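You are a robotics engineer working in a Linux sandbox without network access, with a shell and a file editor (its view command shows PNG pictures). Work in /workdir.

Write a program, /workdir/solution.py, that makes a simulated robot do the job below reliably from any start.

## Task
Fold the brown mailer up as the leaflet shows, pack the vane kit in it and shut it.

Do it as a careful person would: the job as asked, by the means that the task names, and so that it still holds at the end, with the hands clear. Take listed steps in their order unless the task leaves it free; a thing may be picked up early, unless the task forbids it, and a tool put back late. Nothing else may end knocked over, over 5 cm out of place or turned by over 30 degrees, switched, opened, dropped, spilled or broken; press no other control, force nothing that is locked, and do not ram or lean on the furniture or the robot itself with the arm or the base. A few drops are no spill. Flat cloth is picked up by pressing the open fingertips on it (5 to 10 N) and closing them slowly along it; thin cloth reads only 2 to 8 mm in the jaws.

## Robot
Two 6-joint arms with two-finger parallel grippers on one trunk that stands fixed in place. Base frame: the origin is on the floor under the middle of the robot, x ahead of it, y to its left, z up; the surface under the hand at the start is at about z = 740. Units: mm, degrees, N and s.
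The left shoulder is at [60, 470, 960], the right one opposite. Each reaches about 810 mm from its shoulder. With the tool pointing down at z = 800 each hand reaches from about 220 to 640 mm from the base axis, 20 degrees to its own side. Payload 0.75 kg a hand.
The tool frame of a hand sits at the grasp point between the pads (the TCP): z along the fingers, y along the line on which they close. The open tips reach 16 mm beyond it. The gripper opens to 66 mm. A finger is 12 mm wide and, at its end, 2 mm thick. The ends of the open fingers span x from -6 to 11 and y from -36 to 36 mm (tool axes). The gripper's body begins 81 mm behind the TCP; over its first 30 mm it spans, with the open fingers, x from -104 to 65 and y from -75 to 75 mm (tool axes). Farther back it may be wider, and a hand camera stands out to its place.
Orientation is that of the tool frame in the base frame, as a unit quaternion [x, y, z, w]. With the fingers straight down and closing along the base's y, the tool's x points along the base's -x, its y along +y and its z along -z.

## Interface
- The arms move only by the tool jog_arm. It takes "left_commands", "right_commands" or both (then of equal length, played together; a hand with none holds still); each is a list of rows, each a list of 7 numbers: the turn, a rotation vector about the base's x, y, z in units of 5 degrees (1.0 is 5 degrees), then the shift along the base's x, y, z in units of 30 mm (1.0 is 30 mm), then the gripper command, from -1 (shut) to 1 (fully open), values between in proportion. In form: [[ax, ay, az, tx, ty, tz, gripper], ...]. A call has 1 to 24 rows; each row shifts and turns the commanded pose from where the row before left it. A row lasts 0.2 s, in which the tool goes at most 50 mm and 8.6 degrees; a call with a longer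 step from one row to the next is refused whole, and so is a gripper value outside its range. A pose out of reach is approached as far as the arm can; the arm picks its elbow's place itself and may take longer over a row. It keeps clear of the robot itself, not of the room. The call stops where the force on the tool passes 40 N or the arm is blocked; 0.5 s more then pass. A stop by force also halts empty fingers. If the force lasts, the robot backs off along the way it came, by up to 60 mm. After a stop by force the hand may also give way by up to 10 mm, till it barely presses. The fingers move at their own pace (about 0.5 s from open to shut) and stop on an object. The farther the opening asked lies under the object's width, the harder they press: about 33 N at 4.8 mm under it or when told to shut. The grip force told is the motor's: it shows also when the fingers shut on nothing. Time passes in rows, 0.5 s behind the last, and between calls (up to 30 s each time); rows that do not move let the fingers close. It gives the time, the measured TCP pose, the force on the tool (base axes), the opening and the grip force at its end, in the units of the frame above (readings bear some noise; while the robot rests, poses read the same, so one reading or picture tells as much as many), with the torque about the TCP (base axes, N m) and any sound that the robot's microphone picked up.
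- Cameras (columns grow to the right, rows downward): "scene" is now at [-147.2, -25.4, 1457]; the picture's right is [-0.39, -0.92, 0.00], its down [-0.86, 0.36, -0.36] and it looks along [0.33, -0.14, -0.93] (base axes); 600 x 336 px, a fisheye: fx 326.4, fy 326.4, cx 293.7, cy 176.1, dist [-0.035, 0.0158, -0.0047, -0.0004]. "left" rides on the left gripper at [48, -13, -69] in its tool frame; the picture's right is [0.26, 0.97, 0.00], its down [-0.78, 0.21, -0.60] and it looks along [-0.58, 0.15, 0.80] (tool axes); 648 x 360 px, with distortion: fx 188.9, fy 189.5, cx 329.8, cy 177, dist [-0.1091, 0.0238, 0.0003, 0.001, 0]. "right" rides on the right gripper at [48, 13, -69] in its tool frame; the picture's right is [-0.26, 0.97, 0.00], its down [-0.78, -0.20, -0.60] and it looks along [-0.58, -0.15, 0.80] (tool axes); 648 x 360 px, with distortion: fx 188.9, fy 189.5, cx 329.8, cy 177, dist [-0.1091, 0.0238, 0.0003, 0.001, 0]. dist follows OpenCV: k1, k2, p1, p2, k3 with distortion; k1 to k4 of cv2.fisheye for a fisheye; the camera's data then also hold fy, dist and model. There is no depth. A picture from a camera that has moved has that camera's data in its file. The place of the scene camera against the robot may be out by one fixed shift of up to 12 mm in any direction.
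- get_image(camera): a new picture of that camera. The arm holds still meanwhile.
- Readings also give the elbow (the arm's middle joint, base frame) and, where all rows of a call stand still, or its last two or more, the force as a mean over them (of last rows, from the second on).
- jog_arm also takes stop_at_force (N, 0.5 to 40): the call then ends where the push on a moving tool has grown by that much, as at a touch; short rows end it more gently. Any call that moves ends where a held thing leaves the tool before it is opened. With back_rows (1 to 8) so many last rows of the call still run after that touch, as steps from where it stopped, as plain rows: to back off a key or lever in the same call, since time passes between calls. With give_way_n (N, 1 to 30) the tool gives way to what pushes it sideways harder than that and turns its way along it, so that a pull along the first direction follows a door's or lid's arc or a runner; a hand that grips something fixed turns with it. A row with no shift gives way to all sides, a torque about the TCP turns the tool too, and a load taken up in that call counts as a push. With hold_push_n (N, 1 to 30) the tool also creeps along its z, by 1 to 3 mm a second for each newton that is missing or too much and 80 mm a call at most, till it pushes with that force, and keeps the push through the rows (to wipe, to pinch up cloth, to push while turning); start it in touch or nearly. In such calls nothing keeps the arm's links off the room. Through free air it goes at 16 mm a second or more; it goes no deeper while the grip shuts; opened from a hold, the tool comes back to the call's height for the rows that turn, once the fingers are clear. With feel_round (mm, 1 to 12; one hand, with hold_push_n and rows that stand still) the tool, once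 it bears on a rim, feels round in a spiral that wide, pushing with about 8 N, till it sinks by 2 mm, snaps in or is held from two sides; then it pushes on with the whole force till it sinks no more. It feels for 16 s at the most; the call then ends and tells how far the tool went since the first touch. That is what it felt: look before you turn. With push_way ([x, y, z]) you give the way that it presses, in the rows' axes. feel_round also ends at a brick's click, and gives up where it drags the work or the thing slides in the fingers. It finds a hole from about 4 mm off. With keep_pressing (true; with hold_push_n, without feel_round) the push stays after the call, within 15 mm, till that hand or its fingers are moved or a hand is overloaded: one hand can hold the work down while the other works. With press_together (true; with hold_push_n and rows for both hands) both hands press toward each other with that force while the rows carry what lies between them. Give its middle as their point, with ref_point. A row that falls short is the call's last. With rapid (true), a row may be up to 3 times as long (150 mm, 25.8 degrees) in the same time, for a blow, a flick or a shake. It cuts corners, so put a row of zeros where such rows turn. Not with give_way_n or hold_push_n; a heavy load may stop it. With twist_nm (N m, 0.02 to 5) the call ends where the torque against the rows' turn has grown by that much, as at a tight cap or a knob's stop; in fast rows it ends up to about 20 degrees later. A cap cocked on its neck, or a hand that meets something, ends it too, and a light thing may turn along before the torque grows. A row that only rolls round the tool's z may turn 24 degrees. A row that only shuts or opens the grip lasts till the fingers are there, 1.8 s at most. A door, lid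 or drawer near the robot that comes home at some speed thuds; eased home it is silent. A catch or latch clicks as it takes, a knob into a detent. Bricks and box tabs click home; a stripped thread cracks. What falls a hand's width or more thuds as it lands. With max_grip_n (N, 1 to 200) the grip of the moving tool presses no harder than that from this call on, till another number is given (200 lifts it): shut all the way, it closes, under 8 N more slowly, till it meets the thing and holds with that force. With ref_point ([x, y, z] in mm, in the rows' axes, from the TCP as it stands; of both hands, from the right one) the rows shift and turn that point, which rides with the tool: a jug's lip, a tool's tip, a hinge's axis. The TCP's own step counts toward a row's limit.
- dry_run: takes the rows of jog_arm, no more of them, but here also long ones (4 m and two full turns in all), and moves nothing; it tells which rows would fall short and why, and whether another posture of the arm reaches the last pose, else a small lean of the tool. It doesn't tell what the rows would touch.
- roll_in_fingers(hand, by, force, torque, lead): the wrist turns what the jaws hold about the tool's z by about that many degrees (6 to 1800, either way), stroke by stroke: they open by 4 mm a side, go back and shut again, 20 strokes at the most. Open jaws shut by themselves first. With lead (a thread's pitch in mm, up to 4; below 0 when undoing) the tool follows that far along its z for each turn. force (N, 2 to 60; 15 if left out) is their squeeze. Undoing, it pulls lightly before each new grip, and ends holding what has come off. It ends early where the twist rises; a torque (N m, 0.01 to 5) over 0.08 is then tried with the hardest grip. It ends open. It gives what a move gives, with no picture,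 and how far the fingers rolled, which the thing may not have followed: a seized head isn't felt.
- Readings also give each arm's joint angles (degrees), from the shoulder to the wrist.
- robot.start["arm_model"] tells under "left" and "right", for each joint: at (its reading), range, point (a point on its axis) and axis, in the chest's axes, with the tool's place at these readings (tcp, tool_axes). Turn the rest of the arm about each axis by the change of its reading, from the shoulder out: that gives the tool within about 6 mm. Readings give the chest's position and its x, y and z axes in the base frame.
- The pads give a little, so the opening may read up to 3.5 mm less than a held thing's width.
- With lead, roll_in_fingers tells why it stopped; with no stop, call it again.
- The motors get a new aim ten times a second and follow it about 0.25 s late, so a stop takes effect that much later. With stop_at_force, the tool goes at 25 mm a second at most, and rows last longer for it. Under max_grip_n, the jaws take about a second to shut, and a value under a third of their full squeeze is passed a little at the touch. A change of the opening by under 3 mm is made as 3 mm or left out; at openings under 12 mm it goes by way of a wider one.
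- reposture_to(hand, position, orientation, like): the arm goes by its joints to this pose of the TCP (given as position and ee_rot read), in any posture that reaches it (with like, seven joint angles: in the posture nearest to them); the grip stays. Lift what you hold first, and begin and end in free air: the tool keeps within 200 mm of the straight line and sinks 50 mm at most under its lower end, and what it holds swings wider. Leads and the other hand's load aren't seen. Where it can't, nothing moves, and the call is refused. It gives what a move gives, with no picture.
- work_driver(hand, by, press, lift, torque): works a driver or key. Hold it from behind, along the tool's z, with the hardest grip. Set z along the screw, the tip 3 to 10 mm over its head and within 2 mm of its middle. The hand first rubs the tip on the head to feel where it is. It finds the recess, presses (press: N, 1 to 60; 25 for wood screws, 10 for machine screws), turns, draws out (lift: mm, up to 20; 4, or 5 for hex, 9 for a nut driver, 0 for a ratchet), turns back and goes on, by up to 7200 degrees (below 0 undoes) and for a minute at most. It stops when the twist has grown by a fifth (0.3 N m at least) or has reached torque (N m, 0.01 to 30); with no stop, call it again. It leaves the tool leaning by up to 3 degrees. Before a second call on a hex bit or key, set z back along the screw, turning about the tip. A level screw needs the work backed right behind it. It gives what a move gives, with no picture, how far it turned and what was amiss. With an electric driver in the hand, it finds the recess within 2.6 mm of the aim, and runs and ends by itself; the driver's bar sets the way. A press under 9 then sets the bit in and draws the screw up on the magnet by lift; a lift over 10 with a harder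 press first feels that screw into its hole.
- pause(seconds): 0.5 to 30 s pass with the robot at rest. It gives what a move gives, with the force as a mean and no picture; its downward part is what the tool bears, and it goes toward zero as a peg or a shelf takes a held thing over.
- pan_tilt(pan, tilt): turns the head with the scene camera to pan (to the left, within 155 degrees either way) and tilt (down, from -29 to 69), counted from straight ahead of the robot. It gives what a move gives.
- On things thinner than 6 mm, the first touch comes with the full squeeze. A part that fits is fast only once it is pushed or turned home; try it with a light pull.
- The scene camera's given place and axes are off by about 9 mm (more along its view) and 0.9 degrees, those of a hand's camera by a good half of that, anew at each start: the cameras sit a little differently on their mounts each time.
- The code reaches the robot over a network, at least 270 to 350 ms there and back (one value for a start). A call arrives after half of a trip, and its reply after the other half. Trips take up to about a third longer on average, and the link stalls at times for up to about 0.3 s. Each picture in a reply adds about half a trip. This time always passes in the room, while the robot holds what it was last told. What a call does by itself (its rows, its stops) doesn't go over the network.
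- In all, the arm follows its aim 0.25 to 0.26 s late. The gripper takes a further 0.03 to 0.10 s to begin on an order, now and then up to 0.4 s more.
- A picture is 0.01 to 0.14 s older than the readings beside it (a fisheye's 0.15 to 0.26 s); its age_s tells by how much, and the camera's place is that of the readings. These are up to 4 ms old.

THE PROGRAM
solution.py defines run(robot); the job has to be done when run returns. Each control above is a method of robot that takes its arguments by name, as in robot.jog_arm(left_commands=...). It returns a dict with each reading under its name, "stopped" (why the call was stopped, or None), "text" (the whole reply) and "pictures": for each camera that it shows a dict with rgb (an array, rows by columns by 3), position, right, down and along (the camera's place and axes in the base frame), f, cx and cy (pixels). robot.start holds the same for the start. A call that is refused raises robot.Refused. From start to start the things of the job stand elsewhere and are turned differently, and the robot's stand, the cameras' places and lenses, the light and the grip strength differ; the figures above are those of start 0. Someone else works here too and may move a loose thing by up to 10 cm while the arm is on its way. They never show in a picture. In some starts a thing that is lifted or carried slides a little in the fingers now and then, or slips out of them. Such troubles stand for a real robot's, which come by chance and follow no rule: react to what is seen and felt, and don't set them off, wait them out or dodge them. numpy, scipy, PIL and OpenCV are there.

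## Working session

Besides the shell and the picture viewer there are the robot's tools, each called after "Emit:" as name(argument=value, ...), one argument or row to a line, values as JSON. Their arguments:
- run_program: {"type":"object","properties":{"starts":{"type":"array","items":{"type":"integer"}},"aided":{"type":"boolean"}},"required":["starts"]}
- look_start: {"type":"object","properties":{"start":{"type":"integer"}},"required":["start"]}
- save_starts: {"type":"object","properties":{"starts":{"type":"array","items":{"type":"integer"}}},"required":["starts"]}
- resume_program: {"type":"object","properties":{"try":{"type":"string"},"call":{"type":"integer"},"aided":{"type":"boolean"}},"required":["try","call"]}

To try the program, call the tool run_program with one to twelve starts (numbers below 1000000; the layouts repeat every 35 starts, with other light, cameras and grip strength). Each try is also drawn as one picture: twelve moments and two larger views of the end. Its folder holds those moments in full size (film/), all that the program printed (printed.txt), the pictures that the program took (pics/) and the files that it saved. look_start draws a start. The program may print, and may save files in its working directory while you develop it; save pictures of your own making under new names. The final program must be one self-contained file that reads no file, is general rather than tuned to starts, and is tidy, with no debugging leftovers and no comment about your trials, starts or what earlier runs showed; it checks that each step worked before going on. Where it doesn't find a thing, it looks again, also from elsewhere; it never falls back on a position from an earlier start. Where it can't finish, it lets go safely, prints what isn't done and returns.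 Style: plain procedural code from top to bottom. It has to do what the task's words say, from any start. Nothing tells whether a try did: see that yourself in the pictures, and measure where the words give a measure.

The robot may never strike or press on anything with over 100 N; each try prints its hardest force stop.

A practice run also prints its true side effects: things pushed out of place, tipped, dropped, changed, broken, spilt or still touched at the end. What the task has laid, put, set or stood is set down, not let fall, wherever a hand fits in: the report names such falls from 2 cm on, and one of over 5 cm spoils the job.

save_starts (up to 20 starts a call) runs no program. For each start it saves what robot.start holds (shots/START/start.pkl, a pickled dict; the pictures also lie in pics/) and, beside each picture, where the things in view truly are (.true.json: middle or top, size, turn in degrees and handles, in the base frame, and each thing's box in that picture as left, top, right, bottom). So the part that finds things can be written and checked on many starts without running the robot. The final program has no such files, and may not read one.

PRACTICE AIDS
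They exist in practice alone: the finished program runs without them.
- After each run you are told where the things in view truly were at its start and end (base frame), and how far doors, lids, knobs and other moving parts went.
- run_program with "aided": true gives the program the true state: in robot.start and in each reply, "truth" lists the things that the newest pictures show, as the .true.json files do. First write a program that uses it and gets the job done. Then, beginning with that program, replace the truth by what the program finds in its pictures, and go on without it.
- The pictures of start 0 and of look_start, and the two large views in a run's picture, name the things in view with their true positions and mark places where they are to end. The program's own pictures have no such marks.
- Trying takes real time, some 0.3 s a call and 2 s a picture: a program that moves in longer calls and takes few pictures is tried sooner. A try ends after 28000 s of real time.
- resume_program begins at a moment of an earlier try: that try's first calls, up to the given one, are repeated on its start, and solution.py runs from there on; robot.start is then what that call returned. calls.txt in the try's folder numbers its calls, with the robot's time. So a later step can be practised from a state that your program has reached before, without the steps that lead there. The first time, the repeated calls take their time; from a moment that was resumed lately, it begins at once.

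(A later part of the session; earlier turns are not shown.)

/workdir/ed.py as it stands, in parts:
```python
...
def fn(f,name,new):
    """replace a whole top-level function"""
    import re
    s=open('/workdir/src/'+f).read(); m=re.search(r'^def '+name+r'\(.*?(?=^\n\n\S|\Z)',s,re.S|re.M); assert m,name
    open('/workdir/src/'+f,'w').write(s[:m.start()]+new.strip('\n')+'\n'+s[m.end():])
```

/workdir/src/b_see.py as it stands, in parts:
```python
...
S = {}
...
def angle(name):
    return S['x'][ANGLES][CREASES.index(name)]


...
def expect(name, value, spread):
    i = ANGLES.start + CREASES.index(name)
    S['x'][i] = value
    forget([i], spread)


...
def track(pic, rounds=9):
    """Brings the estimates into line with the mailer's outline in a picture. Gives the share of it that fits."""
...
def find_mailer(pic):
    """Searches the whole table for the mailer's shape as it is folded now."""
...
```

```bash
cd /workdir && python3 - <<'E'
from ed import *
fn('b_see.py','has_fallen','''
def has_fallen(pic):
    """Whether the mailer lies on its back wall and lid, with its base in the air. If so, its place is taken from the picture."""
    x, P, fits = S['x'], S['P'], []
    for S['lying'], bend in (('base', 0), ('base', 36), ('base', 60), ('base', 85), ('back', 36), ('back', 60)):
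        S.update(x=x.copy(), P=P.copy())
        expect('back', bend, 8)
        find_mailer(pic)
        fits.append((track(pic), S['lying'] == 'back' and angle('back') > 15, S['x'], S['P']))
    _, fallen, *estimates = max(fits, key=lambda fit: fit[0])
    S['lying'] = 'base'
    S['x'], S['P'] = estimates if fallen else (x, P)
    return fallen
''')
E
cat src/a_kin.py src/c_move.py
```

```text
import re
from collections import namedtuple

import numpy as np
import cv2
from scipy.ndimage import map_coordinates
from scipy.optimize import least_squares
from scipy.spatial.transform import Rotation

# ---------------------------------------------------------------- geometry

TABLE = 740.0
HANDS = ('left', 'right')
SIDE = {'left': 1.0, 'right': -1.0}
OTHER = {'left': 'right', 'right': 'left'}
SENSE = {'left': np.array([-1, 1, 1, -1, 1, -1]), 'right': np.ones(6)}
UPPER_ARM, ELBOW_OFFSET, FOREARM, WRIST_TO_TCP = 300.0, 59.55, 300.0, 199.8
FLANGE = np.array([[0, 0, 1.0], [0, 1, 0], [-1, 0, 0]])
TIP = np.array([3.0, 0.0, 16.0])


def rx(a):
    c, s = np.cos(np.radians(a)), np.sin(np.radians(a))
    return np.array([[1, 0, 0], [0, c, -s], [0, s, c]])


def ry(a):
    c, s = np.cos(np.radians(a)), np.sin(np.radians(a))
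    return np.array([[c, 0, s], [0, 1, 0], [-s, 0, c]])


def rz(a):
    c, s = np.cos(np.radians(a)), np.sin(np.radians(a))
    return np.array([[c, -s, 0], [s, c, 0], [0, 0, 1]])


def rotvec(R):
    return Rotation.from_matrix(R).as_rotvec(degrees=True)


def rotmat(v):
    return cv2.Rodrigues(np.radians(np.asarray(v, float)))[0]


def unit(v):
    v = np.asarray(v, float)
    return v / np.linalg.norm(v)


def wrap(a, span=360.0):
    return (a + span / 2) % span - span / 2


def shoulder(hand):
    return np.array([60.0, 470.0 * SIDE[hand], 960.0])


def forward(hand, q):
    """TCP place and axes for the six joint angles."""
    R = rz(q[0]) @ ry(q[1])
    p = shoulder(hand) + R @ [ELBOW_OFFSET, 0, UPPER_ARM]
    R = R @ ry(q[2] - 90)
    p = p + R @ [FOREARM, 0, 0]
    R = R @ rx(q[3]) @ ry(q[4])
    return p + R @ [WRIST_TO_TCP, 0, 0], R @ rx(q[5]) @ FLANGE


def inverse(hand, p, R, near=None):
    """Joint angles for a TCP pose, elbow up, with the wrist bent forward or else as near as may be to given angles."""
    w = p - WRIST_TO_TCP * R[:, 2] - shoulder(hand)
    flat, far = np.hypot(w[0], w[1]), np.linalg.norm(w)
    upper = np.hypot(UPPER_ARM, ELBOW_OFFSET)
    skew = np.arctan2(ELBOW_OFFSET, UPPER_ARM)
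    at_shoulder = np.arccos(np.clip((upper**2 + far**2 - FOREARM**2) / (2 * upper * far), -1, 1))
    at_elbow = np.arccos(np.clip((upper**2 + FOREARM**2 - far**2) / (2 * upper * FOREARM), -1, 1))
    arm = np.degrees([np.arctan2(w[1], w[0]), np.pi / 2 - np.arctan2(w[2], flat) - at_shoulder - skew,
                      np.pi - at_elbow + skew])
    M = (rz(arm[0]) @ ry(arm[1] + arm[2] - 90)).T @ R @ FLANGE.T
    wrist = np.degrees([np.arctan2(M[1, 0], -M[2, 0]), np.arccos(np.clip(M[0, 0], -1, 1)),
                        np.arctan2(M[0, 1], M[0, 2])])
    if near is not None:
        turns = [wrap(w - near[3:]) for w in (wrist, wrist * [1, -1, 1] + [180, 0, 180])]
        wrist = near[3:] + min(turns, key=np.linalg.norm)
    return np.r_[arm, wrist]


# ---------------------------------------------------------------- the mailer
# Its own axes: x to the right along the front wall, y toward the lid, z up, origin under the base's middle.

CARD = 2.7
# Where the mailer is put (x, y and turn) to pry its front up, to break its back crease and for the rest; where the kit waits.
FIRST_PLACE = np.array([352.0, 0.0, -145.0])
SECOND_PLACE = np.array([327.0, -10.0, -113.0])
WORK_PLACE = np.array([378.0, 0.0, -90.0])
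KIT_PLACE = np.array([470.0, -330.0])


def mailer_panels():
    """name -> (parent, point on the crease, axis of the crease, outline of the flat panel)"""
    def mirrored(half):
        return half + [(-x, y) for x, y in half[::-1]]

    panels = {
        'base': (None, (0, 0), (1, 0), mirrored([(88.3, -52.5), (88.3, 52.5)])),
        'front': ('base', (0, -52.5), (-1, 0),
                  mirrored([(4, -95.5), (9, -100), (11, -105.4), (84.9, -105.4), (84.9, -52.5)])),
        'back': ('base', (0, 52.5), (1, 0), mirrored([(84.9, 52.5), (84.9, 105.4)])),
        'lid': ('back', (0, 105.4), (1, 0), mirrored([(77.1, 105.4), (77.1, 207)])),
        'tuck': ('lid', (0, 207), (1, 0), mirrored([(72, 207), (72, 233), (70.2, 241.3), (64.3, 249.3), (54.3, 253.5)])),
    }
    ear = [(84.9, 55.5), (129.5, 55.5), (132.4, 58.3), (132.4, 88), (107, 102.3), (84.9, 103.3)]
    right = {
        'outer': ('base', 88.3, [(88.3, -54), (141.3, -54), (141.3, 54), (88.3, 54)]),
        'top': ('outer', 141.3, [(141.3, -50), (148.2, -49.8), (148.2, 49.8), (141.3, 50)]),
        'inner': ('top', 148.2, [(148.2, -49.8), (198.6, -46.6), (198.6, -36.5), (200.3, -35.5), (200.3, -20), (198.6, -19),
                                 (198.6, 19), (200.3, 20), (200.3, 35.5), (198.6, 36.5), (198.6, 46.6), (148.2, 49.8)]),
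        'front ear': ('front', 84.9, [(x, -y) for x, y in ear[::-1]]),
        'back ear': ('back', 84.9, ear),
        'wing': ('lid', 77.1, [(77.1, 107.5), (83, 108.8), (95.3, 116.5), (106.6, 128.4), (120.2, 150.3), (120.2, 185.2),
                               (77.1, 200.5)]),
    }
    for side, s in (('left', -1), ('right', 1)):
        for name, (parent, x, outline) in right.items():
            parent = f'{side} {parent}' if parent in right else parent
            panels[f'{side} {name}'] = (parent, (s * x, 0), (0, -s), [(s * u, v) for u, v in outline[::s]])
    return panels


PANELS = mailer_panels()
CREASES = list(PANELS)[1:]


def panel_frames(angles, lying='base'):
    """name -> (R, t) that take a point of the flat blank to its folded place, with one panel lying where it was."""
    frames = {'base': (np.eye(3), np.zeros(3))}
    for name, angle in zip(CREASES, angles):
        parent, point, axis, _ = PANELS[name]
        pivot = np.array([*point, CARD / 2])
        turn = rotmat(np.array([*axis, 0.0]) * angle)
        R, t = frames[parent]
        frames[name] = (R @ turn, R @ (pivot - turn @ pivot) + t)
    level, place = frames[lying]
    return {name: (level.T @ R, level.T @ (t - place)) for name, (R, t) in frames.items()}


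def outline_samples(step=4.0):
    """Points along every panel's rim: panel number, flat place, outward direction, and whether it is clear of corners."""
    rows = []
    for k, (_, _, _, outline) in enumerate(PANELS.values()):
        corners = np.array(outline, float)
        for a, b in zip(corners, np.roll(corners, -1, 0)):
            length = np.linalg.norm(b - a)
            n = int(np.ceil(length / step))
            for i in range(n):
                rows.append([k, *(a + (b - a) * i / n), (b[1] - a[1]) / length, (a[0] - b[0]) / length, i > 0])
    rows = np.array(rows)
    return rows[:, 0].astype(int), rows[:, 1:3], rows[:, 3:5], rows[:, 5] > 0


RIM_PANEL, RIM_PLACE, RIM_OUT, RIM_PLAIN = outline_samples()

# ---------------------------------------------------------------- moving
# A pose tells where the middle between the fingertips truly is, in the base frame, with the tool's axes, the grip
# and the force to push with. Each joint is sent ahead of its goal by its friction, in the way that it turns.

STIFFNESS = np.array([2.3, 3.0, 4.5, 1.0, 1.8, 0.7])
UP = np.array([0.0, 0.0, 1.0])
OPENING = 66.0

Pose = namedtuple('Pose', 'place axes grip push', defaults=(None, np.zeros(3)))


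class Trouble(Exception):
    pass


def axes(heading, tilt=0.0, roll=0.0, lean=0.0):
    """Tool axes: the fingers point tilt degrees off straight down toward heading, and lean degrees to the left of it.
    With no roll they close across the heading and the camera looks along it."""
    return rz(heading) @ rx(lean) @ ry(-tilt) @ rz(roll) @ np.diag([-1.0, 1, -1])


def pose_of(hand, q):
    p, R = forward(hand, q + S['x'][JOINTS[hand]])
    return Pose(p + R @ TIP, R)


def tip_pose(hand):
    return pose_of(hand, joints(hand))


def goal_pose(hand):
    return pose_of(hand, S['goal'][hand])._replace(grip=S['grip'][hand], push=S['push'][hand])


def joints_for(hand, pose, near=None):
    return inverse(hand, pose.place - pose.axes @ TIP, pose.axes, near) - S['x'][JOINTS[hand]]


def between(a, b, t):
    return Pose(a.place + (b.place - a.place) * t, rotmat(rotvec(b.axes @ a.axes.T) * t) @ a.axes)


def shifted(pose, by):
    return pose._replace(place=pose.place + by)


def levers(hand, q):
    """How far the fingertips go, in mm, for a degree of each joint."""
    return np.array([pose_of(hand, q + 0.01 * e).place - pose_of(hand, q).place for e in np.eye(6)]) / 0.01


def bend_for(hand, q, force):
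    """How far each joint has to be sent past its place for the fingertips to push with this force."""
    return np.degrees(levers(hand, q)) / 1000 @ force / STIFFNESS if np.any(force) else np.zeros(6)


def go(robot, left=None, right=None, step=25.0, rest=0, **options):
    """Takes one hand or both through their poses, in step with each other, by at most step mm a row."""
    paths = {h: [goal_pose(h)] + list(p) for h, p in zip(HANDS, (left, right)) if p}
    length = max(len(p) for p in paths.values())
    aims = []
    for i in range(1, length):
        legs = {h: (p[min(i, len(p)) - 1], p[min(i, len(p) - 1)]) for h, p in paths.items()}
        count = max(max(np.linalg.norm(b.place - a.place) / step, np.linalg.norm(b.push - a.push) / 5,
                        np.linalg.norm(rotvec(b.axes @ a.axes.T)) / min(7.5, 0.7 * step)) for a, b in legs.values())
        count = max(1, int(np.ceil(count - 0.05)))
        shares = np.arange(1, count + 1) / count
        if i == length - 1 and step > 12:
            shares = np.r_[shares[:-1], 1 - 0.3 / count, 1]
        grips = dict(S['grip'])
        for t in shares:
            for h, (a, b) in legs.items():
                q = joints_for(h, between(a, b, t), S['goal'][h])
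                S['lead'][h] = np.clip(S['lead'][h] + (q - S['goal'][h]) / 0.12, -1, 1)
                S['goal'][h], S['push'][h] = q, a.push + (b.push - a.push) * t
                if b.grip is not None:
                    S['grip'][h] = grips[h] + (b.grip - grips[h]) * t
                S['sent'][h] = q - (S['trail'][h] * turning(h)).sum(0) + bend_for(h, q, S['push'][h])
            aims.append({h: (*forward(h, S['sent'][h]), S['grip'][h]) for h in paths})
    send(robot, aims + aims[-1:] * rest, options)
    for h in paths:
        if step > 12 and not np.any(S['push'][h]):
            learn_friction(h, 0.4)


def note(reply):
    S['reply'] = reply
    S['clicks'] += ' '.join(re.findall('heard:.*', reply['text'])).count('click')


def send(robot, aims, options):
    """Turns aims into rows and plays them. A card that slides off a finger stops a call; the rest is played on."""
    hands = list(aims[0])
    while aims:
        rows, origins = [], []
        for i, aim in enumerate(aims):
            last = aims[i - 1] if i else S['aim']
            steps = {h: np.r_[rotvec(aim[h][1] @ last[h][1].T) / 5, (aim[h][0] - last[h][0]) / 30] for h in hands}
            parts = max(int(max(np.linalg.norm(s[:3]) / 1.7, np.linalg.norm(s[3:]) / 1.65)) + 1 for s in steps.values())
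            if len(rows) + parts > 24 or (len(rows) > 12 and len(aims) > 24 and len(aims) - i < 5):
                break
            rows += [{h: [*(steps[h] / parts).round(6).tolist(), float(aim[h][2])] for h in hands}] * parts
            origins += [i] * parts
        note(robot.jog_arm(**{h + '_commands': [row[h] for row in rows] for h in hands}, **options))
        fault = S['reply']['stopped'] or next((line for line in S['reply']['text'].splitlines() if 'out of reach' in line), None)
        slipped = fault and re.search(r'row (\d+).*held thing left', S['reply']['text'])
        if slipped:
            S['aim'].update({h: aim_after_stop(h) for h in hands})
            aims = aims[origins[int(slipped[1]) - 1]:]
        elif fault:
            for h in hands:
                rest_where_it_is(h)
                S['aim'][h] = aim_after_stop(h)
            raise Trouble(str(fault))
        else:
            S['aim'].update({h: aim[:2] for h, aim in aims[origins[-1]].items()})
            aims = aims[origins[-1] + 1:]


def aim_after_stop(hand):
    """A stopped arm is kept where it is, so its motors aim higher by its sag."""
    return forward(hand, joints(hand) - 0.8 * S['trail'][hand].mean(0))


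def rest_where_it_is(hand):
    S['aim'][hand] = reading(hand)
    S['goal'][hand] = S['sent'][hand] = joints(hand)
    S['lead'][hand], S['push'][hand] = np.zeros(6), np.zeros(3)


def turning(hand):
    """For each joint, how far it has last turned backward and forward, as shares of one."""
    return (1 + np.outer([-1, 1], S['lead'][hand])) / 2


def learn_friction(hand, gain):
    """After a move through free air, what each joint trails its command by tells its friction and sag."""
    news = np.clip(joints(hand) - S['sent'][hand] - S['trail'][hand], -1.2, 1.2)
    S['trail'][hand] = S['trail'][hand] + gain * news * (turning(hand) > 0.95)


def move(robot, hand, poses, **options):
    go(robot, **{hand: poses}, **options)


def settle(robot, hand, within=2.2, tries=2):
    """Works off what a hand in free air is away from its goal by."""
    goal = goal_pose(hand)
    for _ in range(tries):
        off = np.linalg.norm(tip_pose(hand).place - goal.place)
        if off < within:
            return
        if off > 14:
            raise Trouble(f'something is in the way of the {hand} hand')
        learn_friction(hand, 1.0)
        S['goal'][hand] = joints(hand)
        move(robot, hand, [goal], step=5)


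def bear_down(robot, hand, most):
    """Changes the downward push of a hand that bears on something so that it comes to the height of its goal."""
    goal, q = goal_pose(hand), S['goal'][hand]
    high = tip_pose(hand).place[2] - goal.place[2]
    if abs(high) > 1.5:
        give = levers(hand, q)[:, 2] @ bend_for(hand, q, UP)
        move(robot, hand, [goal._replace(push=-UP * np.clip(0.9 * high / give - goal.push[2], 0, most))], step=5)


def wait(robot, seconds):
    note(robot.pause(seconds=seconds))


def feel(hand, least, most, what):
    """Makes sure that the jaws hold something of this thickness."""
    if not least <= width(hand) <= most:
        raise Trouble(f'{what} is not in the jaws')


def posture_for(hand, poses, wrist=0):
    """Joint angles at the first pose, with the wrist bent the way that leaves its joints room through all of them."""
    choices = []
    for flip in [wrist] if wrist else (1, -1):
        q = joints_for(hand, poses[0])
        way = [np.r_[q[:3], wrap(q[3:] * [1, flip, 1] + np.array([90, 0, 90]) * (1 - flip))]]
        for a, b in zip(poses, poses[1:]):
            for t in (0.25, 0.5, 0.75, 1):
                way.append(joints_for(hand, between(a, b, t), way[-1]))
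        room = ([175, 115, 175] - np.abs(np.array(way)[:, 3:] - [0, 10, 0])).min()
        choices.append((min(room, 10), way[0][4] * S['goal'][hand][4] > 0, flip, way[0]))
    return max(choices)[-1]


def reposture(robot, hand, wanted):
    """Takes an arm by its joints to these angles, or to some close by if it finds no way there."""
    for nudge in (0, 3, -3, 6):
        q = wanted - [0, nudge, 0, 0, 0, 0]
        p, R = forward(hand, q)
        try:
            S['reply'] = robot.reposture_to(hand=hand, position=p.tolist(), orientation=Rotation.from_matrix(R).as_quat().tolist(),
                                            like=np.insert(q * SENSE[hand], 2, 0).tolist())
        except robot.Refused:
            continue
        rest_where_it_is(hand)
        if S['reply']['stopped']:
            raise Trouble(S['reply']['stopped'])
        S['aim'][hand], S['goal'][hand], S['sent'][hand] = (p, R), q, q
        return
    raise Trouble(f'the {hand} arm finds no way to its next posture')


def grip_for(opening):
    return opening / OPENING * 2 - 1


def home(hand):
    return Pose(np.array([330.0, 310.0 * SIDE[hand], TABLE + 230]), axes(-30 * SIDE[hand]), 1.0)


def swing(hand, pose, end):
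    """A way to a pose along which the joints turn evenly, so that none of them meets its end."""
    start, first = S['goal'][hand], goal_pose(hand)
    count = int(max(np.abs(end - start).max() / 7.0, np.linalg.norm(pose.place - first.place) / 35)) + 1
    way = [pose_of(hand, start + (end - start) * t)._replace(place=first.place + (pose.place - first.place) * t)
           for t in np.arange(1, count) / count]
    return [p._replace(grip=pose.grip) for p in way] + [pose]


def travel(robot, then=(), wrist=0, **poses):
    """Takes hands through free air to these poses, ready for the ones that follow.
    A wrist that has to bend the other way does so out at the side."""
    ways = {}
    for hand, pose in poses.items():
        end = posture_for(hand, [pose, *then], wrist)
        if end[4] * S['goal'][hand][4] < 0:
            aside = joints_for(hand, home(hand))[:3]
            if np.abs(S['goal'][hand][:3] - aside).max() > 5:
                there = np.r_[aside, S['goal'][hand][3:]]
                move(robot, hand, swing(hand, pose_of(hand, there)._replace(grip=pose.grip), there), step=40)
            reposture(robot, hand, np.r_[aside, end[3:]])
        ways[hand] = swing(hand, pose, end)
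    go(robot, **ways, step=40)


def backed(pose, by):
    """The pose drawn back along its fingers."""
    return shifted(pose, -by * pose.axes[:, 2])


def at(x, y, z, heading=0.0, tilt=0.0, roll=0.0, lean=0.0, grip=None, push=(0, 0, 0), finger=(0, 0, 0)):
    """A pose in the mailer's axes. With finger, the point meant lies that far along the jaws toward the given side."""
    origin, turn = mailer_pose()
    R = axes(heading, tilt, roll, lean)
    offset = R[:, 1] * np.sign(R[:, 1] @ finger) * np.linalg.norm(finger)
    return Pose(origin + turn @ ([x, y, z] - offset), turn @ R, grip, turn @ push)
```

```bash
cd /workdir && cat src/d_prep.py src/f_ears.py src/z_dev.py; cat t_b73.py all.py
```

```text
# ---------------------------------------------------------------- looking, pressing, sliding

# the left hand's place, heading, tilt, roll and way of bending its wrist; the right hand mirrors it
VIEWS = ((370, 170, 190, 50, 0, 0, 1), (280, 150, 120, 60, 10, -50, 1), (400, 160, 100, 90, 30, 80, 1),
         (330, 140, 90, 110, 45, 0, -1), (420, 150, 110, 100, 25, -20, -1))


def go_home(robot, *hands):
    """Lifts the hands straight up out of the work, then takes them aside."""
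    rise = {h: goal_pose(h)._replace(push=np.zeros(3)) for h in hands or HANDS
            if np.linalg.norm(goal_pose(h).place - home(h).place) > 15}
    if rise:
        go(robot, **{h: [p, shifted(p, UP * np.clip(TABLE + 130 - p.place[2], 0, 110))] for h, p in rise.items()}, step=30)
        travel(robot, **{h: home(h) for h in rise})


def lift_off(robot, hand, back=60, rise=30):
    """Takes the push off a hand and draws it away."""
    pose = goal_pose(hand)._replace(push=np.zeros(3))
    move(robot, hand, [pose, backed(pose, 15)], step=12)
    move(robot, hand, [shifted(backed(pose, back), rise * UP)])


def survey(robot, *doubtful):
    """Finds the mailer with the head's camera, wherever it has got to, and how far some groups of creases are bent."""
    go_home(robot)
    for head in ((0, 50), (20, 55), (-20, 55), (0, 42)):
        if S['head'] != head:
            S['reply'], S['head'] = robot.pan_tilt(pan=head[0], tilt=head[1]), head
        pic = take(robot, 'scene')
        may_have_moved(8, 3)
        may_have_bent(0.6)
        share = track(pic)
        if share < 0.65:
            find_mailer(pic)
            share = track(pic)
        if doubtful:
            for names in doubtful:
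                find_bend(pic, names)
            may_have_moved(4, 2)
            share = track(pic)
        if share > 0.55:
            return
    raise Trouble('the mailer is not to be seen')


def look(robot, camera):
    """Makes sure of where the mailer is before a hand goes in."""
    may_have_moved(2.5, 1)
    may_have_bent(0.6)
    pic = take(robot, camera)
    if track(pic) < 0.62:
        may_have_moved(7, 3)
        may_have_bent(4)
        if track(pic) < max(0.75 - 0.12 * S['mishaps'], 0.45):
            raise Trouble('the mailer is not where it was')


def calibrate(robot):
    """Looks at the mailer from several postures, which tells each arm's errors."""
    for x, y, z, heading, tilt, roll, wrist in VIEWS:
        travel(robot, wrist=wrist,
               **{h: Pose(np.array([x, y * s, TABLE + z]), axes(-heading * s, tilt, roll * s), 1.0) for h, s in SIDE.items()})
        for hand in HANDS:
            pic = take(robot, hand)
            if hand + ' camera' not in S['done'] and find_mount(pic):
                S['done'].add(hand + ' camera')
            track(pic)


def press(robot, force, sink=9.0, **poses):
    """Lowers hands from just above these poses until they bear on what is there with this force."""
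    go(robot, **{h: [shifted(p, 10 * UP)] for h, p in poses.items()})
    go(robot, **{h: [p, p._replace(push=-0.4 * force * UP)] for h, p in poses.items()}, step=5)
    for more in (True, True, True, False):
        if any(tip_pose(h).place[2] < p.place[2] - sink for h, p in poses.items()):
            raise Trouble('there is nothing under the fingers')
        short = {h: force - S['reply'][h + '_ft_force'][2] for h in poses}
        if not more or max(np.abs(list(short.values()))) < 4:
            return
        go(robot, **{h: [p._replace(push=S['push'][h] - 0.7 * short[h] * UP)] for h, p in poses.items()}, step=5)


def fingertip(hand, place):
    """Shut fingers on a place, leaning toward their shoulder as far as the reach needs, and away from the trunk."""
    way = place - shoulder(hand)
    tilt = np.clip((np.hypot(*way[:2]) - 480) / 4.5, 5, 45)
    lean = ry(np.clip((300 - place[0]) / 2.2, 0, 28))
    return Pose(place, lean @ axes(np.degrees(np.arctan2(way[1], way[0])), tilt, 30 * SIDE[hand]), -1.0)


def slide(robot, **ways):
    """Presses fingertips on the first places of their ways and draws what lies under them along."""
    ways = {h: [fingertip(h, p) for p in way] for h, way in ways.items()}
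    press(robot, 15, **{h: way[0] for h, way in ways.items()})
    down = {h: np.clip(S['push'][h][2], -10, -7.5) * UP for h in ways}
    go(robot, **{h: [p._replace(push=down[h] + 4 * unit(p.place - before.place)) for before, p in zip(way, way[1:])]
                 for h, way in ways.items()}, step=12)
    ends = {h: way[-1]._replace(place=tip_pose(h).place) for h, way in ways.items()}
    go(robot, **{h: [p, shifted(p, 30 * UP)] for h, p in ends.items()}, step=12)


def look_for_kit(robot):
    """Finds the kit, with the head's camera or else with a hand's."""
    kit = find_kit(take(robot, 'scene'))
    for hand, x, y in (('right', 330, -150), ('right', 480, -200), ('right', 300, -330), ('left', 380, 130)):
        if kit is None:
            travel(robot, **{hand: Pose(np.array([x, y, TABLE + 240.0]), axes(-60 * SIDE[hand]), 1.0)})
            kit = find_kit(take(robot, hand))
            go_home(robot)
    if kit is None:
        raise Trouble('the vane kit is not to be seen')
    return kit


def clear_table(robot):
    """Slides the kit aside, out of the way of the blank and the hands."""
    for _ in range(5):
        go_home(robot)
        kit = look_for_kit(robot)
        if np.linalg.norm(kit[:2] - KIT_PLACE) < 40:
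            return
        travel(robot, right=backed(fingertip('right', np.r_[kit[:2], TABLE + 35]), 65)._replace(grip=1.0))
        near = find_kit(take(robot, 'right'))
        if near is None:
            near = kit
        if np.linalg.norm(near[:2] - kit[:2]) < 45:
            move(robot, 'right', [fingertip('right', np.r_[near[:2], TABLE + 60])])
            slide(robot, right=[np.r_[p, TABLE + KIT[2] + 2] for p in np.linspace(near[:2], KIT_PLACE, 6)])
    raise Trouble('the vane kit could not be moved aside')


def stroke(start, end):
    """The ways of one or two fingertips that take the blank from one place and turn to another, or None."""
    spots = [(s * x, y) for s in (-1, 1) for x, y in ((172, 0), (115, 0), (55, -78), (45, 155), (55, 78), (0, 35), (0, 0))]
    ways = [np.array([np.r_[p[:2], TABLE + CARD + 1] + rz(p[2]) @ [*spot, 0] for p in np.linspace(start, end, 7)])
            for spot in spots]
    far = {h: np.array([np.hypot(*(w - shoulder(h))[:, :2].T).max() if w[:, 0].min() > 258 else 1e3 for w in ways]) for h in HANDS}
    if start[2] == end[2]:
        _, hand, i = min((np.hypot(*spot) + 3 * max(far[h][i] - 520, 0) + 0.1 * far[h][i], h, i)
                         for h in HANDS for i, spot in enumerate(spots))
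        return {hand: ways[i]}
    pairs = [((a - b)[:, 1].min(), i, j) for i, a in enumerate(ways) for j, b in enumerate(ways)
             if far['left'][i] < 600 and far['right'][j] < 600]
    apart, i, j = max(pairs, default=(0, 0, 0))
    return {'left': ways[i], 'right': ways[j]} if apart > 150 else None


def offset_from(place):
    """How far the mailer has to go, and to turn, to come to a place."""
    return np.r_[place[:2] - S['x'][PLACE][:2], wrap(place[2] - S['x'][PLACE][2])]


def square_up(robot):
    """Slides and turns the blank to where both hands reach its front wall. It is turned near the robot,
    where its long end has room to swing."""
    for _ in range(12):
        survey(robot)
        start, off = S['x'][PLACE].copy(), offset_from(FIRST_PLACE)
        if np.hypot(*off[:2]) < 10 and abs(off[2]) < 4:
            return
        most = np.clip(off[2], -50, 50) if abs(off[2]) > 2.5 and np.hypot(*off[:2]) < 130 else 0
        for turn in (most, most / 2, 0):
            end = start + [off[0] - 25 * (abs(off[2] - turn) > 20), off[1], turn]
            ways = stroke(start, end)
            if ways:
                break
        travel(robot, **{h: fingertip(h, way[0] + 60 * UP) for h, way in ways.items()})
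        slide(robot, **ways)
        S['x'][PLACE] = end
        may_have_moved(10, 4)
    raise Trouble('the blank could not be brought square')


def get_ready(robot):
    """Learns the errors of arms and cameras and makes room on the table."""
    for hand in HANDS:
        reposture(robot, hand, joints(hand))
    survey(robot)
    if 'arms' not in S['done']:
        calibrate(robot)
        S['done'].add('arms')
    clear_table(robot)
    square_up(robot)
    calibrate(robot)


# ---------------------------------------------------------------- the ears

def holding(hand, opening=CARD, turn=90.0, push=0.0):
    return wall_pose(hand, 'front', turn, 28, opening=CARD, push=push, x=36, tilt=38)._replace(grip=grip_for(opening))


def hold(robot, hand):
    """Takes the front wall deep in the jaws and bears down on it, which keeps the mailer still and that wall upright.
    A mailer that has strayed is taken back to its place."""
    turn = np.clip(angle('front'), 70, 90)
    travel(robot, then=[holding(hand)], **{hand: backed(holding(hand, 40, turn), 75)})
    look(robot, hand)
    move(robot, hand, [backed(holding(hand, 40, turn), 50), holding(hand, 30, turn)], step=15)
    settle(robot, hand)
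    move(robot, hand, [holding(hand, 0, turn)], rest=1, max_grip_n=200)
    move(robot, hand, [holding(hand, 0, push=6)], step=6)
    feel(hand, 1, 5, 'the front wall')
    expect('front', 90, 1.5)
    if strayed(13, 4):
        carry(robot, hand, WORK_PLACE)


def let_go(robot, hand):
    move(robot, hand, [holding(hand, 0), holding(hand, 26)], rest=1)
    move(robot, hand, [backed(holding(hand, 26), 55)], step=15)
    expect('front', 88, 3)
    may_have_moved(3, 2)


def strayed(mm, degrees):
    """Whether the mailer is this far from its place; after a mishap, less counts."""
    off = offset_from(WORK_PLACE) * (2.5 if S['mishaps'] else 1)
    return np.hypot(*off[:2]) > mm or abs(off[2]) > degrees


def bring_back(robot, holder='left'):
    """Puts the half-folded mailer back where the hands reach round it, if it has strayed far."""
    if abs(offset_from(WORK_PLACE)[0]) > 45:
        hand = 'left' if S['x'][PLACE][1] > 0 else 'right'
        spot = at(0, -15, CARD + 1 + KIT[2] * ('kit' in S['done'])).place
        travel(robot, **{hand: fingertip(hand, spot + 110 * UP)})
        slide(robot, **{hand: np.linspace(spot, spot + [*offset_from(WORK_PLACE)[:2], 0], 5)})
        S['x'][PLACE][:2] = WORK_PLACE[:2]
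        may_have_moved(10, 5)
        survey(robot)
    if strayed(20, 7):
        hold(robot, holder)
        let_go(robot, holder)
        survey(robot)


# a flap's turn; the sweeping fingertip's radius, distance from the flap and height over an ear's foot; swing, opening
SWEEP = ((0, 36, 4, 14, 28, 40), (25, 36, 3, 14, 20, 40), (55, 33, 4, 16, 8, 40), (90, 27, 3, 22, 0, 40),
         (115, 23, 2, 25, 0, 34), (135, 21, 1.5, 25, 0, 24), (155, 20, 1.5, 25, 0, 14), (172, 19, 1.5, 25, 0, 0))
# how far off a flap's plane the sweep begins
BERTH = {'front ear': 31, 'back ear': 25, 'wing': 18}


def lid_plane(height):
    """How far behind the base's middle the raised lid is at this height."""
    leans = np.radians([90 - angle('back'), 90 - angle('back') - angle('lid')])
    return 52.5 + np.tan(leans) @ [53, height - 54.25]


def flap_way(hand, flap):
    """One finger sweeps an ear or a wing round its crease while the other comes up behind the panel that it hangs on;
    then the jaws pinch both."""
    s, w = -SIDE[hand], -1 if flap == 'front ear' else 1
    panel = lid_plane(112) if flap == 'wing' else 52.5
    way = []
    for turn, radius, off, height, swing, opening in ((0, 36, BERTH[flap], 14, 28, BERTH[flap] + 23), *SWEEP):
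        crease, tilt = 84.9, 49 + min(turn, 90) / 15
        if flap == 'front ear':
            tilt, swing = 45, 0
        elif flap == 'wing':
            crease, tilt, radius, height, swing = 77.1, 62, min(radius, 33), 112, min(swing, 20)
        c, n = np.cos(np.radians(turn)), np.sin(np.radians(turn))
        x, y = crease + radius * c + off * n, panel - radius * n + off * c
        way.append(at(s * x, w * y, height, inward(hand) + s * swing, tilt, grip=grip_for(opening),
                      finger=(0, -w * max(opening, 6) / 2, 0)))
    return way


def fold_flap(robot, hand, flap):
    """Folds an ear or a wing flat onto its panel, from where it springs back to a right angle."""
    name = f'{hand} {flap}'
    way = flap_way(hand, flap)
    travel(robot, then=way, **{hand: shifted(backed(way[0], 50), 20 * UP)})
    look(robot, hand)
    way = flap_way(hand, flap)
    move(robot, hand, [backed(way[0], 35), way[0]], step=15)
    move(robot, hand, way[1:5], step=6)
    expect(name, 50, 25)
    move(robot, hand, way[5:], step=6)
    feel(hand, 2.7, 6, f'the {name}')
    S['done'].add(name)
    expect(name, 92, 6)
    move(robot, hand, way[-2:3:-1] + [backed(way[4], 25)], step=10)
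    move(robot, hand, [backed(way[4], 60)])


def fold_ears(robot, hand):
    survey(robot)
    bring_back(robot)
    hold(robot, OTHER[hand])
    for flap in ('back ear', 'front ear'):
        if f'{hand} {flap}' not in S['done']:
            fold_flap(robot, hand, flap)
    let_go(robot, OTHER[hand])

import pickle, copy, glob, sys, traceback
def short(t): return t['name'].replace('brown mailer ','').replace('wall top','top').replace(' wall','').replace('lid wing','wing').replace(' flap','')
def where():
    f=sys._getframe(2); out=[]
    while f:
        if f.f_code.co_filename==where.__code__.co_filename and f.f_code.co_name not in ('send','go','move','run','job','attempt','main','f','take','<lambda>','_track','_attempt','step_'): out.append(f'{f.f_code.co_name}:{f.f_lineno-f.f_code.co_firstlineno}')
        f=f.f_back
    return out[::-1]
class Log:
    def __init__(s,robot):
        s.r=robot; s.start=robot.start; s.Refused=robot.Refused; s.log=[('start',{},s.strip(robot.start))]; s.n=0; s.truth={}; s.note(robot.start)
    def note(s,r):
        if 'truth' in r: s.truth=s.truth|{short(t):t for t in r['truth']}
    def strip(s,r):
        d={k:v for k,v in r.items() if k!='pictures'}
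        d['pictures']={c:{k:(v if k!='rgb' else cv2.imencode('.png',v[:,:,::-1])[1]) for k,v in p.items()} for c,p in r.get('pictures',{}).items()}
        return d
    def __getattr__(s,n):
        def f(**k):
            st=copy.deepcopy({a:b for a,b in S.items() if a!='reply'})
            if s.log: s.log[-1][2]['after']=st
            r=getattr(s.r,n)(**k); d=s.strip(r); d['where']=where(); s.n+=1; d['n']=s.n; d['S']=st; s.log.append((n,k,d)); s.note(r)
            return r
        return f
    def mark(s,text): s.log[-1][2].setdefault('marks',[]).append(text)
    def save(s):
        s.log[-1][2]['after']=copy.deepcopy({a:b for a,b in S.items() if a!='reply'})
        pickle.dump(s.log,open('log.pkl','wb'))
np.set_printoptions(precision=1,suppress=True,linewidth=170)
def resume(robot,run,call):
    L=pickle.load(open(sorted(glob.glob(f'/workdir/runs/{run:03d}_*' if isinstance(run,int) else '/workdir/runs/'+run))[-1]+'/log.pkl','rb'))
    i=[j for j,e in enumerate(L) if e[2].get('n')==call][0]
    S.update(L[i][2]['after']); S.update({k:v for k,v in L[i][2]['S'].items() if k in ('goal','lead','grip','push','sent')}); S['reply']=[e[2] for e in L[:i+1] if 'left_position' in e[2]][-1]
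    robot.log=[e for e in L[:i+1]]; robot.n=call
    for e in robot.log: e[2]['pictures']={}; robot.note(e[2])
def auto_resume(robot,*runs):
    best=[]
    for run in runs:
        for d in glob.glob(f'/workdir/runs/{run:03d}_*'):
            for e in pickle.load(open(d+'/log.pkl','rb'))[1:]:
                if 'left_position' in e[2] and e[0]!='get_image':
                    best.append((sum(np.abs(np.subtract(e[2][k],robot.start[k])).sum() for k in ('left_position','right_position','time_s')),-run,d.split('/')[-1],e[2]['n']))
    print('resumed',min(best)); resume(robot,*min(best)[2:])
def local(hand):
    o,R=mailer_pose(); return R.T@(tip_pose(hand)[0]-o)
def say(robot,msg='',names=(),hand=None):
    T=robot.truth; m=T.get('brown mailer')
    s=f'[{robot.n}] {msg} '+' '.join(f"{''.join(w[0] for w in n.split()) if ' ' in n else n}={T[n]['now']:.0f}" for n in names if n in T)
    if m: s+=" M%.0f,%.0f,%.0f,%.0f"%(*m['centre'][:2],m['yaw'],m['tilt'])
    if hand: s+=f" tip{local(hand)} lag{mailer_pose()[1].T@(tip_pose(hand)[0]-goal_pose(hand)[0])} F{S['reply'][hand+'_ft_force']}"
    print(s)
def cheat(robot):
    for n in CREASES:
        if n in robot.truth: expect(n,robot.truth[n]['now'],1.0)
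job=run; track0=track; attempt0=attempt
def run(robot):
    global track, attempt
    robot=Log(robot)
    def _track(pic,*a,**k):
        r=track0(pic,*a,**k); robot.mark(f'{r:.2f}'); return r
    def _attempt(robot,tries,step,*args):
        def step_(robot,*args):
            robot.mark(f'>{step.__name__} {args}')
            try: return step(robot,*args)
            except Trouble as e:
                robot.mark(f'TROUBLE {e}'); print(f'[{robot.n}] {step.__name__}: {str(e)[:70]}'); raise
        return attempt0(robot,tries,step_,*args)
    track,attempt=_track,_attempt
    try: main(robot)
    except Trouble as e: print('TROUBLE',e)
    finally: robot.save()
def weak_back(robot,target):
    hand,name,x='right','back',76
    survey(robot,['back']); bring_back(robot); grasp_wall(robot,hand,name,x)
    move(robot, hand, overbending(hand, name, 44, x)[:2], step=10)
    radius = tip_pose(hand).place[2] - TABLE - CARD / 2
    caught_up(hand)
    move(robot, hand, overbending(hand, name, radius, x)[2:4], step=8)
    radius = np.clip((tip_pose(hand).place[2] - TABLE - CARD / 2) / np.sin(np.radians(120)), 34, radius)
    way = overbending(hand, name, radius, x)
    for turn in range(123,150,2):
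        lag = turn - 122
        move(robot,hand,[wall_pose(hand, name, turn, radius, lag, CARD + 10 * np.sin(np.radians(lag)), 0, 13, x=x)._replace(grip=-1.0)],step=6,rest=1,max_grip_n=13)
        if robot.truth['back']['now']>target: break
    wait(robot,8)
    expect(name, 81, 5)
    for side in HANDS: expect(f'{side} {name} ear', -8, 4)
    move(robot, hand, [p._replace(push=p.push / 3) for p in way[3:1:-1]] + [wall_pose(hand, name, 92, radius, x=x)], step=10)
    move(robot, hand, [wall_pose(hand, name, 90, radius, x=x)._replace(grip=grip_for(28))], rest=1, max_grip_n=200)
    lift_off(robot, hand, 50, 20)
    may_have_moved(6, 3)
    survey(robot,['back'])
def main(robot):
    global pinch_side
    mode=int(round(robot.start['left_position'][0]))%3
    start_state(robot)
    attempt(robot,8,get_ready); attempt(robot,10,raise_front)
    if mode<2: attempt(robot,3,weak_back,(133,136)[mode])
    else: attempt(robot,6,raise_back)
    say(robot,f'mode {mode} est {angle("back"):.1f}',['back'])
    for h in HANDS[::-1]: attempt(robot,3,fold_ears,h)
    real=pinch_side
    def fake(robot,hand):
        if S['mishaps']: return real(robot,hand)
        move(robot, hand, [side_pose(hand, 65, 20, 0, 27, 38)], step=6)
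        move(robot, hand, [side_pose(hand, 50, 20, 0, 50, 38)], step=6)
        move(robot, hand, [shifted(goal_pose(hand), 72 * UP)], step=13)
    if mode==2: pinch_side=fake
    for h in HANDS:
        attempt(robot,3 if mode==2 else 2,roll_side,h); attempt(robot,2,seat_tabs,h)
    print('sides ok')
def main(robot): job(robot)
```

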